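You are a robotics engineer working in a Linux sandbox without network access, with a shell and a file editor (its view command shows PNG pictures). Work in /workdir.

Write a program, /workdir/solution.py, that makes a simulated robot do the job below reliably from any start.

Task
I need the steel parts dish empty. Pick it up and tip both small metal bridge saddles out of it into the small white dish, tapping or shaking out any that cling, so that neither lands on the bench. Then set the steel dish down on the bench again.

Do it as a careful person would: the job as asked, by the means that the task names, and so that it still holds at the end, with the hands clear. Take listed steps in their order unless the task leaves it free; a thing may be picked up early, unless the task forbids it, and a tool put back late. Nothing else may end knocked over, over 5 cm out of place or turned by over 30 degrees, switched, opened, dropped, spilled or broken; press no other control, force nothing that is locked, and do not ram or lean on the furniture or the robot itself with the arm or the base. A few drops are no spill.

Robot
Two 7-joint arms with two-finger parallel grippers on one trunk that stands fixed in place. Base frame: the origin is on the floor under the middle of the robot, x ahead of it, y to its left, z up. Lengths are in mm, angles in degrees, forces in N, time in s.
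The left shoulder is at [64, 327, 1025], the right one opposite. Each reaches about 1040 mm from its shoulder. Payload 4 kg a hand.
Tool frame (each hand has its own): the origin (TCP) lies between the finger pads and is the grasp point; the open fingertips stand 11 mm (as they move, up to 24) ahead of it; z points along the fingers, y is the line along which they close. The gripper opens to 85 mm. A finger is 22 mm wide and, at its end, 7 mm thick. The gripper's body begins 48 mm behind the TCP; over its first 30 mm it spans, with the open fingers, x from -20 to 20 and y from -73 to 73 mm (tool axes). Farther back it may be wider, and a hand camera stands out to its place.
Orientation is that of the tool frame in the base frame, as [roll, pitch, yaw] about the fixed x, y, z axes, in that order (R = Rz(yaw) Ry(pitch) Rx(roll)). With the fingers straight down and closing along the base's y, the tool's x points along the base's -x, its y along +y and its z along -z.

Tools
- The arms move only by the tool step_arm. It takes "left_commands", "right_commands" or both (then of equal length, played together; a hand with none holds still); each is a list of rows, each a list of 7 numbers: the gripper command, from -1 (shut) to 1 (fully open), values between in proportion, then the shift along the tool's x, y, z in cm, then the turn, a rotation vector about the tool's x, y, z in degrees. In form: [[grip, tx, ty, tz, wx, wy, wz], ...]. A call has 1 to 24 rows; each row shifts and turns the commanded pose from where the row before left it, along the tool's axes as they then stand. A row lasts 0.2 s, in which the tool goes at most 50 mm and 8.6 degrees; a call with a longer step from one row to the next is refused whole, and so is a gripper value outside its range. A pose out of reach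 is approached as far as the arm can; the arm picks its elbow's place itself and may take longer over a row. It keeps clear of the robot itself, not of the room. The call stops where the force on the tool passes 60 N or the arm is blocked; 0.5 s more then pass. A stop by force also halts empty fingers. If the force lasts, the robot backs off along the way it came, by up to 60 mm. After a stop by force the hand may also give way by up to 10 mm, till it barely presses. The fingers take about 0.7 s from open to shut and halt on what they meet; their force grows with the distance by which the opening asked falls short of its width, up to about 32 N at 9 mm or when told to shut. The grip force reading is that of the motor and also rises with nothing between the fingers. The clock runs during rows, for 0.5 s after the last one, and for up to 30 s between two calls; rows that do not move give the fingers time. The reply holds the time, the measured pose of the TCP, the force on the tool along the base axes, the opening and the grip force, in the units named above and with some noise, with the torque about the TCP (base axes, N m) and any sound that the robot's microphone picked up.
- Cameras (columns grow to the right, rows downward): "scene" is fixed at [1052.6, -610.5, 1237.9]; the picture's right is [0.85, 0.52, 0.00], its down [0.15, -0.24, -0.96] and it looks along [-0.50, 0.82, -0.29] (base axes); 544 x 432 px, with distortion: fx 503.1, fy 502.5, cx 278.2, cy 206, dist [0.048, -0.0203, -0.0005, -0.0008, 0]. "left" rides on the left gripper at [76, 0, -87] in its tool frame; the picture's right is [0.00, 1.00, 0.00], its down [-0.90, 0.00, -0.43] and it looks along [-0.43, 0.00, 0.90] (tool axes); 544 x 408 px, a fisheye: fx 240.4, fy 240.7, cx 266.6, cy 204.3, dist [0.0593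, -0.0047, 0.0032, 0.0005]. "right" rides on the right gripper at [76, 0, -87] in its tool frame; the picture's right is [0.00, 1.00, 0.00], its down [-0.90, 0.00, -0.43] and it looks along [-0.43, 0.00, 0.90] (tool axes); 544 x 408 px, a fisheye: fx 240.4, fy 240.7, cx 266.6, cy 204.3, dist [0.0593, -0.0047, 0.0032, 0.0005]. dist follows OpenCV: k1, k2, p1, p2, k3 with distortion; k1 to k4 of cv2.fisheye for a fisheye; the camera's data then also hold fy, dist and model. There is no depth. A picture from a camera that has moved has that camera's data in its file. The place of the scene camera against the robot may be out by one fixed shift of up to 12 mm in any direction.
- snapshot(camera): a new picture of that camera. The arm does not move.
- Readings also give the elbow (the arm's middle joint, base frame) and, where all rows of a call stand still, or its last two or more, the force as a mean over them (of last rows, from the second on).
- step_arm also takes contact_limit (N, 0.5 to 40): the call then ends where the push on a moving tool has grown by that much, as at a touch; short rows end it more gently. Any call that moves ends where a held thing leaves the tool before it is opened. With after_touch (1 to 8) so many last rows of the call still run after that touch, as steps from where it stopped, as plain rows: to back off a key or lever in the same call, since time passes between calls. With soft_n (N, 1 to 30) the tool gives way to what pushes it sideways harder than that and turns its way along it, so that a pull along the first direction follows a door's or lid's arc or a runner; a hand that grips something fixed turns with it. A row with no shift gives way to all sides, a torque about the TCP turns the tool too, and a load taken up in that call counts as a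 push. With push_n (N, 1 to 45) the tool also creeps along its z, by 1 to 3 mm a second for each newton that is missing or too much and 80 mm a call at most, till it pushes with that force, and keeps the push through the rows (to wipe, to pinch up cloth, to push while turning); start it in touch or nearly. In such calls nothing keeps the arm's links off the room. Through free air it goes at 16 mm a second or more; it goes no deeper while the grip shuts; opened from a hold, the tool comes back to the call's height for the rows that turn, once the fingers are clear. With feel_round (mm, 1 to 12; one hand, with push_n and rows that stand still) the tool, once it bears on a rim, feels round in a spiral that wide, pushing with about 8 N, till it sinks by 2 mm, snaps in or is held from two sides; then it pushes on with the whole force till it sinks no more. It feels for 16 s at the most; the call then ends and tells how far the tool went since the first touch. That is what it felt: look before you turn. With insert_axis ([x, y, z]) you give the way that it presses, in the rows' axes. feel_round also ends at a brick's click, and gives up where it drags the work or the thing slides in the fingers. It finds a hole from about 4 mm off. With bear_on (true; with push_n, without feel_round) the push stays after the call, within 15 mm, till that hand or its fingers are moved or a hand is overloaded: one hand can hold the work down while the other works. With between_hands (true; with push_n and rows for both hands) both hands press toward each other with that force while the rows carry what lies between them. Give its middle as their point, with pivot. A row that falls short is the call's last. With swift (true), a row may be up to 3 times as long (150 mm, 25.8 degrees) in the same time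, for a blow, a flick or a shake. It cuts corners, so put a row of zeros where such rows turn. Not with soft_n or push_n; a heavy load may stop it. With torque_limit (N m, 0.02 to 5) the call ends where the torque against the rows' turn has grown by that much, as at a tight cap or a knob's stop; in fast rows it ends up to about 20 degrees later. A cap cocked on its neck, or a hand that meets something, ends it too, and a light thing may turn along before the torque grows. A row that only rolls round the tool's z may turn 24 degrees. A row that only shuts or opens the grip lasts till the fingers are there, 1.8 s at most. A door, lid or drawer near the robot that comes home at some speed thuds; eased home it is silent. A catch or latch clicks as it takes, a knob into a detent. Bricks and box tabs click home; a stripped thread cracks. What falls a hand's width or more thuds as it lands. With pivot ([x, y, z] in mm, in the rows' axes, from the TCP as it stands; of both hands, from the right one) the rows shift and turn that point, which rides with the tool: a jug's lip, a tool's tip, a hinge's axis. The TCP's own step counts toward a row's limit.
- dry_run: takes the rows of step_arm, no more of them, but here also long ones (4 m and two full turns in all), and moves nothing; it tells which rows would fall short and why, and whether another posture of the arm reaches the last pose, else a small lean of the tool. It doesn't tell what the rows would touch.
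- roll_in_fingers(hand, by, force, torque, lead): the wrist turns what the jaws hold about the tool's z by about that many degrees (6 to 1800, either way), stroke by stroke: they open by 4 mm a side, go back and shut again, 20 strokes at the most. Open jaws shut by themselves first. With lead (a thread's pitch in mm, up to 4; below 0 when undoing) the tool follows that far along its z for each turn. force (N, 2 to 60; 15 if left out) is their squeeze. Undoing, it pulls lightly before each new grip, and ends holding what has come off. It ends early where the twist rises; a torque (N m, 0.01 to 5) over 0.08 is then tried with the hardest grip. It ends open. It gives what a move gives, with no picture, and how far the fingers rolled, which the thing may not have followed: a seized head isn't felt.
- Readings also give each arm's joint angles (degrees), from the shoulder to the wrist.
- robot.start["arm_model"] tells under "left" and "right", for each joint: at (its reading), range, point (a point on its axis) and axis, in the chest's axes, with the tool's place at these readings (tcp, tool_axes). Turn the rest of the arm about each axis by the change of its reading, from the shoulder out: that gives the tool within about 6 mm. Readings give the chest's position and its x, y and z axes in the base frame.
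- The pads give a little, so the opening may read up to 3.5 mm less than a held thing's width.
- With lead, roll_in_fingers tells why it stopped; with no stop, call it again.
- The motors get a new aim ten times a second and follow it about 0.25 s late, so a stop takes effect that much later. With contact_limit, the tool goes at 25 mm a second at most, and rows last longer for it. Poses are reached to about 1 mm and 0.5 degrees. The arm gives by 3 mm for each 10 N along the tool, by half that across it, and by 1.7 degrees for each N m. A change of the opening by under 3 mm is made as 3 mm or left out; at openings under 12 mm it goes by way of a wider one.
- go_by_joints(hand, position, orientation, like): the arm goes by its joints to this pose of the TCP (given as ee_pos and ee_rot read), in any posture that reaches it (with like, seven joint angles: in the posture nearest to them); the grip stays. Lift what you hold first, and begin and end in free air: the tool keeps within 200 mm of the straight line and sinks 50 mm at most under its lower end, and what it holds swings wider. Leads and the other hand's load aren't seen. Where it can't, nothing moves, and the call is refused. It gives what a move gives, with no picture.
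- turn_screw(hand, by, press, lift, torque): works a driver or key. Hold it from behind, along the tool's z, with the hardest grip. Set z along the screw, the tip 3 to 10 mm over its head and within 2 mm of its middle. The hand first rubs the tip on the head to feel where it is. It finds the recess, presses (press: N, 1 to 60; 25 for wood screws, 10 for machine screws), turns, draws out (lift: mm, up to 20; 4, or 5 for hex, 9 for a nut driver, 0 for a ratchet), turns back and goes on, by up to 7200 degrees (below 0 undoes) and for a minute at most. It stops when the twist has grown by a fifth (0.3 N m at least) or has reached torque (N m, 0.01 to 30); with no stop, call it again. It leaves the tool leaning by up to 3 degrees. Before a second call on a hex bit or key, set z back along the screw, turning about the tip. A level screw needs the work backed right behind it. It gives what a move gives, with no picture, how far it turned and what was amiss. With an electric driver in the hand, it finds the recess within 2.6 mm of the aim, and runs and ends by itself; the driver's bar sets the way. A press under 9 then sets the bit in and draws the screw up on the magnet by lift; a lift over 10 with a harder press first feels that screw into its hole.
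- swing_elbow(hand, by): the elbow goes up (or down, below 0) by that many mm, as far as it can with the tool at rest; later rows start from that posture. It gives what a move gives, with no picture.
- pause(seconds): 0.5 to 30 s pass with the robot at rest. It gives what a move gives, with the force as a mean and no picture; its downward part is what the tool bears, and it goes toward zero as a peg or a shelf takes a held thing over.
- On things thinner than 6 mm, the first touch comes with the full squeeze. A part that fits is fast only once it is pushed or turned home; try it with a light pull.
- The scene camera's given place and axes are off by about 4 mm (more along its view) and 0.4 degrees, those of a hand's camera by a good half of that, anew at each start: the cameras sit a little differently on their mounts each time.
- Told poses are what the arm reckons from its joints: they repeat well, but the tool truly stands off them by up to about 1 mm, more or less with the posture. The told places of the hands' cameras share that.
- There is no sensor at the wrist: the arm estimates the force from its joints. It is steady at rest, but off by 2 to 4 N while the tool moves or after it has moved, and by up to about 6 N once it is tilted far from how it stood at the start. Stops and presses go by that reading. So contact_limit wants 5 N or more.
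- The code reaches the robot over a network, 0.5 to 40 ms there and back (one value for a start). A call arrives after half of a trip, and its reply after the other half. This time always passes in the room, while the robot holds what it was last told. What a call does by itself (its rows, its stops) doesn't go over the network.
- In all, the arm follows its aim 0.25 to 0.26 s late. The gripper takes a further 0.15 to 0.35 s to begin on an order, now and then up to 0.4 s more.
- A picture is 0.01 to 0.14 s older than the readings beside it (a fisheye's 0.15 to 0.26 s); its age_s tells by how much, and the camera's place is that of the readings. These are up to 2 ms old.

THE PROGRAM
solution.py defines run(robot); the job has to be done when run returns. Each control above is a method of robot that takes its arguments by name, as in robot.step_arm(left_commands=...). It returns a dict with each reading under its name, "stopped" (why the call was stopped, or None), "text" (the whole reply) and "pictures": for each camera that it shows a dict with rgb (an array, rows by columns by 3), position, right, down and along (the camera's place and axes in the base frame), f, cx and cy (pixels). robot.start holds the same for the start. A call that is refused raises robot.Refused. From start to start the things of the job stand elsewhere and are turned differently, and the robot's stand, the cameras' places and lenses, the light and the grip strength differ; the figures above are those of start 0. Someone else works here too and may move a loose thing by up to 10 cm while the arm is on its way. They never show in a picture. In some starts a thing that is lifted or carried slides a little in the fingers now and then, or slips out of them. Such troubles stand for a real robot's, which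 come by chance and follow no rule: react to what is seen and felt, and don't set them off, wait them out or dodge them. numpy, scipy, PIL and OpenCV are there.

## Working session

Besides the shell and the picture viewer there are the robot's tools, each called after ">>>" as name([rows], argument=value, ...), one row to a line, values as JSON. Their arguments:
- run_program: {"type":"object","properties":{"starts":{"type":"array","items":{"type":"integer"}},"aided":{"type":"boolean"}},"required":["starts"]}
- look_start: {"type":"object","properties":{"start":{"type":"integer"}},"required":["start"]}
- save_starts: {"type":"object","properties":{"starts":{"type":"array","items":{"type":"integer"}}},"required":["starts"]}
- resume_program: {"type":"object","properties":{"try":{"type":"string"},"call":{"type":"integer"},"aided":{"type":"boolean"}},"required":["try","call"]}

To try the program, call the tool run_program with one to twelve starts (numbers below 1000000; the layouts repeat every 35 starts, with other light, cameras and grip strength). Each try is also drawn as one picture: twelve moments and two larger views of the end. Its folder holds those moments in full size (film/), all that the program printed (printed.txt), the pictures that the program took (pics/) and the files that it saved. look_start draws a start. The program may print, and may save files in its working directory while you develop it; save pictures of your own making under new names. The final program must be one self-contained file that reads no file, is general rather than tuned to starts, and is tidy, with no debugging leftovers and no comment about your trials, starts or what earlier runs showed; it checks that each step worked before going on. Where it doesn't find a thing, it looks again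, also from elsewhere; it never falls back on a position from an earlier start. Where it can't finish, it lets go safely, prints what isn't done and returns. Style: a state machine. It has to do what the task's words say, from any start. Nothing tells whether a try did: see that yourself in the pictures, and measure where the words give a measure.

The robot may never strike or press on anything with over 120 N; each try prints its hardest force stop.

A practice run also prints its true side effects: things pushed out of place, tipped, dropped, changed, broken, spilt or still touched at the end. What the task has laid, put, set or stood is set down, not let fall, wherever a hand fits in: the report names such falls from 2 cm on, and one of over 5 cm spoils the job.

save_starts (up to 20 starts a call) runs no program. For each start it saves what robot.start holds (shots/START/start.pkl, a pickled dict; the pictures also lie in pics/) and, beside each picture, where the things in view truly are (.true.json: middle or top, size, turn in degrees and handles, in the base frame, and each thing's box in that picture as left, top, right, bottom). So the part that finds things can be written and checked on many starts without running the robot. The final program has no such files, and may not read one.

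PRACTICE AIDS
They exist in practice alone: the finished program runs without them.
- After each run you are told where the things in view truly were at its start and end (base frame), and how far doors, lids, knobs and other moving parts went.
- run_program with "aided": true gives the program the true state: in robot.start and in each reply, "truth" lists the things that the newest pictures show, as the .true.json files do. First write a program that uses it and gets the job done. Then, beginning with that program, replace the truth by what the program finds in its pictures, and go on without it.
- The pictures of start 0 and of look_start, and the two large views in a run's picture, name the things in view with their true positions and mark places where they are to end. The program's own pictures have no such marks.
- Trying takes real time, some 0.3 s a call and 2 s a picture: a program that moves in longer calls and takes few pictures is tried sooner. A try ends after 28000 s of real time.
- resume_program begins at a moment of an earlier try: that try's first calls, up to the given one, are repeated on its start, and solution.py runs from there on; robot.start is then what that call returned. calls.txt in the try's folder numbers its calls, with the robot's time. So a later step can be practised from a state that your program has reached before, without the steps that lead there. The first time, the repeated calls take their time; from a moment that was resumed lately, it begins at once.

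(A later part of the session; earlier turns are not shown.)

>>> run_program(starts=[2031,2032,2033,2034,2035,2036,2037,2038,2039,2040,2041,2042])

```text
start 2031: the program ran to its end; ended at 55 s after 43 calls; force stops 0; side effects: none; picture: runs/022_start2031/film.png
truly, at the start (base frame, mm): steel parts dish middle [800.0, -100.0, 865.0], turned -90.0 degrees; small oil dish middle [837.0, 130.0, 864.0], turned -127.0 degrees; bridge saddle middle [800.0, -115.0, 867.0], turned -90.0 degrees; bridge saddle middle [800.0, -85.0, 867.0], turned -90.0 degrees
truly, at the end (base frame, mm): steel parts dish middle [797.0, -101.0, 865.0], turned -89.0 degrees; small oil dish middle [837.0, 130.0, 864.0], turned -127.0 degrees; bridge saddle middle [840.0, 142.0, 857.0], turned -52.0 degrees; bridge saddle middle [834.0, 121.0, 857.0], turned -5.0 degrees; truss rod wrench middle [1036.0, 94.0, 858.0], turned -90.0 degrees; stained rag middle [1028.0, 246.0, 880.0], its own corners [[1011.0, 337.0, 854.0], [977.0, 166.0, 855.0], [1050.0, 157.0, 857.0], [1078.0, 306.0, 853.0]], 71% lying open; maple offcut middle [1038.0, 254.0, 880.0], turned -100.0 degrees; neck rest middle [1100.0, 202.0, 877.0], turned -90.0 degrees; felt polishing wheel middle [1117.0, 135.0, 867.0], turned to -0.0 degrees (shut 0.0, open 360.0); grey ruled work mat middle [1085.0, -50.0, 854.0], turned -90.0 degrees; low e tuning key middle [1042.0, 412.0, 884.0], turned to 0.0 degrees (shut 0.0, open 360.0); small oil bottle middle [1169.0, 192.0, 878.0], turned -90.0 degrees; black bench mat middle [1133.0, 284.0, 851.0], turned -90.0 degrees; shim packet middle [1145.0, -16.0, 858.0], turned -70.0 degrees; yellow duster middle [792.0, 518.0, 851.0], its own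 corners [[658.0, 655.0, 851.0], [654.0, 395.0, 851.0], [917.0, 387.0, 851.0], [921.0, 648.0, 851.0]], 100% lying open; black key case middle [1173.0, 46.0, 859.0], turned -82.0 degrees
truly, parts that move: felt polishing wheel turns from 0 (shut) to 360 (open) degrees: -0 at the start, -0 to -0 on the way, -0 at the end; low e tuning key turns from 0 (shut) to 360 (open) degrees: 0 at the start, 0 to 0 on the way, 0 at the end; a string tuning key turns from 0 (shut) to 360 (open) degrees: 0 at the start, 0 to 0 on the way, 0 at the end; rotary tool switch slides from 0 (shut) to 8 (open) mm: 0 at the start, 0 to 0 on the way, 0 at the end
Done: the steel dish stands empty; saddles are seen in the white dish and none beside it.

start 2032: the program ran to its end; ended at 58 s after 42 calls; force stops 0; side effects: none; picture: runs/022_start2032/film.png
truly, at the start (base frame, mm): steel parts dish middle [900.0, -150.0, 865.0], turned -90.0 degrees; small oil dish middle [820.0, 14.0, 864.0], turned -90.0 degrees; bridge saddle middle [900.0, -165.0, 867.0], turned -90.0 degrees; bridge saddle middle [900.0, -135.0, 867.0], turned -90.0 degrees
truly, at the end (base frame, mm): steel parts dish middle [901.0, -149.0, 865.0], turned -95.0 degrees; small oil dish middle [820.0, 14.0, 864.0], turned -90.0 degrees; bridge saddle middle [811.0, 7.0, 857.0], turned 117.0 degrees; bridge saddle middle [811.0, 7.0, 863.0], turned 27.0 degrees; truss rod wrench middle [1136.0, 44.0, 858.0], turned -90.0 degrees; stained rag middle [1128.0, 196.0, 880.0], its own corners [[1111.0, 287.0, 854.0], [1077.0, 116.0, 855.0], [1150.0, 107.0, 857.0], [1178.0, 256.0, 853.0]], 71% lying open
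truly, parts that move: felt polishing wheel turns from 0 (shut) to 360 (open) degrees: -0 at the start, -0 to -0 on the way, -0 at the end
Done: the steel dish stands empty; saddles are seen in the white dish and none beside it.

start 2033: the program ran to its end; ended at 124 s after 103 calls; force stops 0; side effects: none; picture: runs/022_start2033/film.png
truly, at the start (base frame, mm): steel parts dish middle [850.0, -150.0, 865.0], turned -90.0 degrees; small oil dish middle [768.0, 150.0, 864.0], turned 8.0 degrees; bridge saddle middle [850.0, -165.0, 867.0], turned -90.0 degrees; bridge saddle middle [850.0, -135.0, 867.0], turned -90.0 degrees
truly, at the end (base frame, mm): steel parts dish middle [846.0, -156.0, 865.0], turned -78.0 degrees; small oil dish middle [769.0, 150.0, 864.0], turned 7.0 degrees; bridge saddle middle [754.0, 149.0, 857.0], turned -171.0 degrees; bridge saddle middle [766.0, 154.0, 859.0], turned -35.0 degrees; stained rag middle [1078.0, 196.0, 880.0], its own corners [[1061.0, 287.0, 854.0], [1027.0, 116.0, 855.0], [1100.0, 107.0, 857.0], [1128.0, 256.0, 853.0]], 71% lying open; truss rod wrench middle [1086.0, 44.0, 858.0], turned -90.0 degrees; yellow duster middle [842.0, 468.0, 851.0], its own corners [[708.0, 605.0, 851.0], [704.0, 345.0, 851.0], [967.0, 337.0, 851.0], [971.0, 598.0, 851.0]], 100% lying open; neck rest middle [1150.0, 152.0, 877.0], turned -90.0 degrees
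truly, parts that move: low e tuning key turns from 0 (shut) to 360 (open) degrees: 0 at the start, 0 to 0 on the way, 0 at the end; felt polishing wheel turns from 0 (shut) to 360 (open) degrees: -0 at the start, -0 to -0 on the way, -0 at the end; a string tuning key turns from 0 (shut) to 360 (open) degrees: 0 at the start, 0 to 0 on the way, 0 at the end; d string tuning key turns from 0 (shut) to 360 (open) degrees: 0 at the start, 0 to 0 on the way, 0 at the end
The steel dish has slid in the fingers; setting it down for a new grip.
The steel dish has slid in the fingers; setting it down for a new grip.
Trouble in CARRY: stopped in row 6 (right hand): the held thing left the tool; the commanded pose is now the measured one
Done: the steel dish stands empty; saddles are seen in the white dish and none beside it.

start 2034: the program ran to its end; ended at 57 s after 44 calls; force stops 0; side effects: none; picture: runs/022_start2034/film.png
truly, at the start (base frame, mm): steel parts dish middle [900.0, -50.0, 865.0], turned -90.0 degrees; small oil dish middle [845.0, 193.0, 864.0], turned -84.0 degrees; bridge saddle middle [900.0, -65.0, 867.0], turned -90.0 degrees; bridge saddle middle [900.0, -35.0, 867.0], turned -90.0 degrees
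truly, at the end (base frame, mm): steel parts dish middle [896.0, -49.0, 865.0], turned -87.0 degrees; small oil dish middle [845.0, 193.0, 864.0], turned -84.0 degrees; bridge saddle middle [830.0, 194.0, 857.0], turned -22.0 degrees; bridge saddle middle [832.0, 192.0, 863.0], turned 114.0 degrees; stained rag middle [1128.0, 296.0, 880.0], its own corners [[1111.0, 388.0, 854.0], [1077.0, 216.0, 855.0], [1150.0, 207.0, 857.0], [1178.0, 356.0, 853.0]], 71% lying open; truss rod wrench middle [1136.0, 144.0, 858.0], turned -90.0 degrees; maple offcut middle [1138.0, 304.0, 880.0], turned -100.0 degrees; yellow duster middle [892.0, 568.0, 851.0], its own corners [[758.0, 705.0, 851.0], [754.0, 445.0, 851.0], [1017.0, 438.0, 851.0], [1021.0, 698.0, 851.0]], 100% lying open; neck rest middle [1200.0, 252.0, 877.0], turned -90.0 degrees
truly, parts that move: felt polishing wheel turns from 0 (shut) to 360 (open) degrees: -0 at the start, -0 to -0 on the way, -0 at the end; low e tuning key turns from 0 (shut) to 360 (open) degrees: 0 at the start, 0 to 0 on the way, 0 at the end; a string tuning key turns from 0 (shut) to 360 (open) degrees: 0 at the start, 0 to 0 on the way, 0 at the end
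Done: the steel dish stands empty; saddles are seen in the white dish and none beside it.

start 2035: the program ran to its end; ended at 54 s after 44 calls; force stops 0; side effects: none; picture: runs/022_start2035/film.png
truly, at the start (base frame, mm): steel parts dish middle [850.0, -150.0, 865.0], turned -90.0 degrees; small oil dish middle [740.0, -16.0, 864.0], turned 67.0 degrees; bridge saddle middle [850.0, -165.0, 867.0], turned -90.0 degrees; bridge saddle middle [850.0, -135.0, 867.0], turned -90.0 degrees
truly, at the end (base frame, mm): steel parts dish middle [849.0, -151.0, 865.0], turned -89.0 degrees; small oil dish middle [740.0, -16.0, 864.0], turned 68.0 degrees; bridge saddle middle [741.0, -29.0, 857.0], turned 94.0 degrees; bridge saddle middle [732.0, -15.0, 859.0], turned -26.0 degrees; truss rod wrench middle [1086.0, 44.0, 858.0], turned -90.0 degrees
truly, parts that move: felt polishing wheel turns from 0 (shut) to 360 (open) degrees: -0 at the start, -0 to -0 on the way, -0 at the end
Done: the steel dish stands empty; saddles are seen in the white dish and none beside it.

start 2036: the program ran to its end; ended at 55 s after 42 calls; force stops 0; side effects: none; picture: runs/022_start2036/film.png
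truly, at the start (base frame, mm): steel parts dish middle [800.0, -100.0, 865.0], turned -90.0 degrees; small oil dish middle [691.0, 83.0, 864.0], turned -168.0 degrees; bridge saddle middle [800.0, -115.0, 867.0], turned -90.0 degrees; bridge saddle middle [800.0, -85.0, 867.0], turned -90.0 degrees
truly, at the end (base frame, mm): steel parts dish middle [798.0, -102.0, 865.0], turned -89.0 degrees; small oil dish middle [691.0, 83.0, 864.0], turned -168.0 degrees; bridge saddle middle [678.0, 87.0, 857.0], turned 178.0 degrees; bridge saddle middle [680.0, 74.0, 862.0], turned 171.0 degrees; truss rod wrench middle [1036.0, 94.0, 858.0], turned -90.0 degrees; stained rag middle [1028.0, 246.0, 880.0], its own corners [[1011.0, 337.0, 854.0], [977.0, 166.0, 855.0], [1050.0, 157.0, 857.0], [1078.0, 306.0, 853.0]], 71% lying open
truly, parts that move: felt polishing wheel turns from 0 (shut) to 360 (open) degrees: -0 at the start, -0 to -0 on the way, -0 at the end
Done: the steel dish stands empty; saddles are seen in the white dish and none beside it.

start 2037: the program ran to its end; ended at 56 s after 42 calls; force stops 0; side effects: none; picture: runs/022_start2037/film.png
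truly, at the start (base frame, mm): steel parts dish middle [900.0, -50.0, 865.0], turned -90.0 degrees; small oil dish middle [958.0, 186.0, 864.0], turned -104.0 degrees; bridge saddle middle [900.0, -65.0, 867.0], turned -90.0 degrees; bridge saddle middle [900.0, -35.0, 867.0], turned -90.0 degrees
truly, at the end (base frame, mm): steel parts dish middle [896.0, -52.0, 865.0], turned -88.0 degrees; small oil dish middle [958.0, 186.0, 864.0], turned -104.0 degrees; bridge saddle middle [960.0, 196.0, 859.0], turned 34.0 degrees; bridge saddle middle [945.0, 183.0, 859.0], turned 100.0 degrees; stained rag middle [1128.0, 296.0, 880.0], its own corners [[1111.0, 387.0, 854.0], [1077.0, 216.0, 855.0], [1150.0, 207.0, 857.0], [1178.0, 356.0, 853.0]], 71% lying open; truss rod wrench middle [1136.0, 144.0, 858.0], turned -90.0 degrees; neck rest middle [1200.0, 252.0, 877.0], turned -90.0 degrees; felt polishing wheel middle [1217.0, 185.0, 867.0], turned to -0.0 degrees (shut 0.0, open 360.0); grey ruled work mat middle [1185.0, 0.0, 854.0], turned -90.0 degrees; low e tuning key middle [1142.0, 462.0, 884.0], turned to 0.0 degrees (shut 0.0, open 360.0); small oil bottle middle [1269.0, 242.0, 878.0], turned -90.0 degrees; black bench mat middle [1233.0, 334.0, 851.0], turned -90.0 degrees; shim packet middle [1245.0, 34.0, 858.0], turned -70.0 degrees; white plug adapter middle [1292.0, 285.0, 907.0], turned 115.0 degrees; long blue microfibre cloth middle [1290.0, 156.0, 869.0]; cordless rotary tool middle [1296.0, 208.0, 881.0], turned 106.0 degrees
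truly, parts that move: low e tuning key turns from 0 (shut) to 360 (open) degrees: 0 at the start, 0 to 0 on the way, 0 at the end; a string tuning key turns from 0 (shut) to 360 (open) degrees: 0 at the start, 0 to 0 on the way, 0 at the end; d string tuning key turns from 0 (shut) to 360 (open) degrees: 0 at the start, 0 to 0 on the way, 0 at the end; felt polishing wheel turns from 0 (shut) to 360 (open) degrees: -0 at the start, -0 to -0 on the way, -0 at the end; rotary tool switch slides from 0 (shut) to 8 (open) mm: 0 at the start, 0 to 0 on the way, 0 at the end
Done: the steel dish stands empty; saddles are seen in the white dish and none beside it.

start 2038: the program ran to its end; ended at 82 s after 65 calls; force stops 0; side effects: none; picture: runs/022_start2038/film.png
truly, at the start (base frame, mm): steel parts dish middle [900.0, -100.0, 865.0], turned -90.0 degrees; small oil dish middle [973.0, 308.0, 864.0], turned 37.0 degrees; bridge saddle middle [900.0, -115.0, 867.0], turned -90.0 degrees; bridge saddle middle [900.0, -85.0, 867.0], turned -90.0 degrees
truly, at the end (base frame, mm): steel parts dish middle [896.0, -98.0, 865.0], turned -86.0 degrees; small oil dish middle [973.0, 308.0, 864.0], turned 37.0 degrees; bridge saddle middle [963.0, 320.0, 859.0], turned -1.0 degrees; bridge saddle middle [961.0, 301.0, 857.0], turned -168.0 degrees; stained rag middle [1128.0, 246.0, 880.0], its own corners [[1111.0, 337.0, 854.0], [1077.0, 166.0, 855.0], [1150.0, 157.0, 857.0], [1178.0, 306.0, 853.0]], 71% lying open; maple offcut middle [1138.0, 254.0, 880.0], turned -100.0 degrees; yellow duster middle [892.0, 518.0, 851.0], its own corners [[758.0, 655.0, 851.0], [754.0, 395.0, 851.0], [1017.0, 387.0, 851.0], [1021.0, 648.0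, 851.0]], 100% lying open; low e tuning key middle [1142.0, 412.0, 884.0], turned to 0.0 degrees (shut 0.0, open 360.0); a string tuning key middle [1146.0, 448.0, 884.0], turned to 0.0 degrees (shut 0.0, open 360.0); d string tuning key middle [1149.0, 484.0, 884.0], turned to 0.0 degrees (shut 0.0, open 360.0); neck rest middle [1200.0, 202.0, 877.0], turned -90.0 degrees; truss rod wrench middle [1136.0, 94.0, 858.0], turned -90.0 degrees; black bench mat middle [1233.0, 284.0, 851.0], turned -90.0 degrees; felt polishing wheel middle [1217.0, 135.0, 867.0], turned to -0.0 degrees (shut 0.0, open 360.0); white plug adapter middle [1291.0, 235.0, 907.0], turned 115.0 degrees; small oil bottle middle [1269.0, 192.0, 878.0], turned -90.0 degrees
truly, parts that move: low e tuning key turns from 0 (shut) to 360 (open) degrees: 0 at the start, 0 to 0 on the way, 0 at the end; a string tuning key turns from 0 (shut) to 360 (open) degrees: 0 at the start, 0 to 0 on the way, 0 at the end; d string tuning key turns from 0 (shut) to 360 (open) degrees: 0 at the start, 0 to 0 on the way, 0 at the end; fan head turns from -20 (shut) to 20 (open) degrees: 0 at the start, 0 to 0 on the way, 0 at the end; felt polishing wheel turns from 0 (shut) to 360 (open) degrees: -0 at the start, -0 to -0 on the way, -0 at the end; fan rotor turns from 0 (shut) to 360 (open) degrees: -0 at the start, -0 to -0 on the way, -0 at the end
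The steel dish has slid in the fingers; setting it down for a new grip.
Done: the steel dish stands empty; saddles are seen in the white dish and none beside it.

start 2039: the program ran to its end; ended at 83 s after 69 calls; force stops 0; side effects: none; picture: runs/022_start2039/film.png
truly, at the start (base frame, mm): steel parts dish middle [850.0, -150.0, 865.0], turned -90.0 degrees; small oil dish middle [908.0, 142.0, 864.0], turned 137.0 degrees; bridge saddle middle [850.0, -165.0, 867.0], turned -90.0 degrees; bridge saddle middle [850.0, -135.0, 867.0], turned -90.0 degrees
truly, at the end (base frame, mm): steel parts dish middle [849.0, -150.0, 865.0], turned -89.0 degrees; small oil dish middle [908.0, 142.0, 864.0], turned 137.0 degrees; bridge saddle middle [909.0, 158.0, 857.0], turned -92.0 degrees; bridge saddle middle [888.0, 144.0, 864.0], turned 138.0 degrees; stained rag middle [1078.0, 196.0, 880.0], its own corners [[1061.0, 287.0, 854.0], [1027.0, 116.0, 855.0], [1100.0, 107.0, 857.0], [1128.0, 256.0, 853.0]], 71% lying open; truss rod wrench middle [1086.0, 44.0, 858.0], turned -90.0 degrees; neck rest middle [1150.0, 152.0, 877.0], turned -90.0 degrees; low e tuning key middle [1092.0, 362.0, 884.0], turned to 0.0 degrees (shut 0.0, open 360.0); felt polishing wheel middle [1167.0, 85.0, 867.0], turned to -0.0 degrees (shut 0.0, open 360.0); yellow duster middle [842.0, 468.0, 851.0], its own corners [[708.0, 605.0, 851.0], [704.0, 345.0, 851.0], [967.0, 337.0, 851.0], [971.0, 598.0, 851.0]], 100% lying open; a string tuning key middle [1096.0, 398.0, 884.0], turned to 0.0 degrees (shut 0.0, open 360.0); black bench mat middle [1183.0, 234.0, 851.0], turned -90.0 degrees; small oil bottle middle [1219.0, 142.0, 878.0], turned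 -90.0 degrees; white plug adapter middle [1241.0, 185.0, 907.0], turned 115.0 degrees; d string tuning key middle [1099.0, 434.0, 884.0], turned to 0.0 degrees (shut 0.0, open 360.0); grey ruled work mat middle [1135.0, -100.0, 854.0], turned -90.0 degrees
truly, parts that move: fan rotor turns from 0 (shut) to 360 (open) degrees: -0 at the start, -0 to -0 on the way, -0 at the end; fan head turns from -20 (shut) to 20 (open) degrees: 0 at the start, 0 to 0 on the way, 0 at the end; low e tuning key turns from 0 (shut) to 360 (open) degrees: 0 at the start, 0 to 0 on the way, 0 at the end; felt polishing wheel turns from 0 (shut) to 360 (open) degrees: -0 at the start, -0 to -0 on the way, -0 at the end; a string tuning key turns from 0 (shut) to 360 (open) degrees: 0 at the start, 0 to 0 on the way, 0 at the end; d string tuning key turns from 0 (shut) to 360 (open) degrees: 0 at the start, 0 to 0 on the way, 0 at the end
Done: the steel dish stands empty; saddles are seen in the white dish and none beside it.

start 2040: the program ran to its end; ended at 124 s after 103 calls; force stops 0; side effects: none; picture: runs/022_start2040/film.png
truly, at the start (base frame, mm): steel parts dish middle [850.0, -150.0, 865.0], turned -90.0 degrees; small oil dish middle [748.0, 66.0, 864.0], turned -57.0 degrees; bridge saddle middle [850.0, -165.0, 867.0], turned -90.0 degrees; bridge saddle middle [850.0, -135.0, 867.0], turned -90.0 degrees
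truly, at the end (base frame, mm): steel parts dish middle [849.0, -153.0, 865.0], turned -60.0 degrees; small oil dish middle [748.0, 66.0, 864.0], turned -57.0 degrees; bridge saddle middle [737.0, 72.0, 857.0], turned -32.0 degrees; bridge saddle middle [754.0, 76.0, 857.0], turned 12.0 degrees; truss rod wrench middle [1086.0, 44.0, 858.0], turned -90.0 degrees; stained rag middle [1078.0, 196.0, 880.0], its own corners [[1061.0, 287.0, 854.0], [1027.0, 116.0, 855.0], [1100.0, 107.0, 857.0], [1128.0, 256.0, 853.0]], 71% lying open
truly, parts that move: felt polishing wheel turns from 0 (shut) to 360 (open) degrees: -0 at the start, -0 to -0 on the way, -0 at the end; low e tuning key turns from 0 (shut) to 360 (open) degrees: 0 at the start, 0 to 0 on the way, 0 at the end
The steel dish has slid in the fingers; setting it down for a new grip.
Trouble in TILT: stopped in row 5 (right hand): the held thing left the tool; the commanded pose is now the measured one
The steel dish fell while tipped; a saddle may have been thrown out of sight.
The steel dish has slid in the fingers; setting it down for a new grip.
Done: the steel dish stands empty; saddles are seen in the white dish and none beside it.

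start 2041: the program ran to its end; ended at 55 s after 42 calls; force stops 0; side effects: none; picture: runs/022_start2041/film.png
truly, at the start (base frame, mm): steel parts dish middle [900.0, -100.0, 865.0], turned -90.0 degrees; small oil dish middle [809.0, 122.0, 864.0], turned -43.0 degrees; bridge saddle middle [900.0, -115.0, 867.0], turned -90.0 degrees; bridge saddle middle [900.0, -85.0, 867.0], turned -90.0 degrees
truly, at the end (base frame, mm): steel parts dish middle [898.0, -104.0, 865.0], turned -91.0 degrees; small oil dish middle [809.0, 122.0, 864.0], turned -43.0 degrees; bridge saddle middle [813.0, 131.0, 859.0], turned -102.0 degrees; bridge saddle middle [804.0, 119.0, 857.0], turned -125.0 degrees; truss rod wrench middle [1136.0, 94.0, 858.0], turned -90.0 degrees; stained rag middle [1128.0, 246.0, 880.0], its own corners [[1111.0, 337.0, 854.0], [1077.0, 166.0, 855.0], [1150.0, 157.0, 857.0], [1178.0, 306.0, 853.0]], 71% lying open
truly, parts that move: felt polishing wheel turns from 0 (shut) to 360 (open) degrees: -0 at the start, -0 to -0 on the way, -0 at the end; low e tuning key turns from 0 (shut) to 360 (open) degrees: 0 at the start, 0 to 0 on the way, 0 at the end
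Done: the steel dish stands empty; saddles are seen in the white dish and none beside it.

start 2042: the program ran to its end; ended at 108 s after 77 calls; force stops 0; side effects: none; picture: runs/022_start2042/film.png
truly, at the start (base frame, mm): steel parts dish middle [900.0, -100.0, 865.0], turned -90.0 degrees; small oil dish middle [840.0, 180.0, 864.0], turned 82.0 degrees; bridge saddle middle [900.0, -115.0, 867.0], turned -90.0 degrees; bridge saddle middle [900.0, -85.0, 867.0], turned -90.0 degrees
truly, at the end (base frame, mm): steel parts dish middle [900.0, -96.0, 865.0], turned -83.0 degrees; small oil dish middle [840.0, 180.0, 864.0], turned 82.0 degrees; bridge saddle middle [845.0, 172.0, 859.0], turned -162.0 degrees; bridge saddle middle [828.0, 185.0, 859.0], turned 26.0 degrees; stained rag middle [1128.0, 246.0, 880.0], its own corners [[1111.0, 337.0, 854.0], [1077.0, 166.0, 855.0], [1150.0, 157.0, 857.0], [1178.0, 306.0, 853.0]], 71% lying open; maple offcut middle [1138.0, 254.0, 880.0], turned -100.0 degrees; truss rod wrench middle [1136.0, 94.0, 858.0], turned -90.0 degrees; yellow duster middle [892.0, 518.0, 851.0], its own corners [[758.0, 655.0, 851.0], [754.0, 395.0, 851.0], [1017.0, 387.0, 851.0], [1021.0, 648.0, 851.0]], 100% lying open; neck rest middle [1200.0, 202.0, 877.0], turned -90.0 degrees; low e tuning key middle [1142.0, 412.0, 884.0], turned to 0.0 degrees (shut 0.0, open 360.0)
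truly, parts that move: felt polishing wheel turns from 0 (shut) to 360 (open) degrees: -0 at the start, -0 to -0 on the way, -0 at the end; low e tuning key turns from 0 (shut) to 360 (open) degrees: 0 at the start, 0 to 0 on the way, 0 at the end; a string tuning key turns from 0 (shut) to 360 (open) degrees: 0 at the start, 0 to 0 on the way, 0 at the end
The steel dish has slid in the fingers; setting it down for a new grip.
Done: the steel dish stands empty; saddles are seen in the white dish and none beside it.
```

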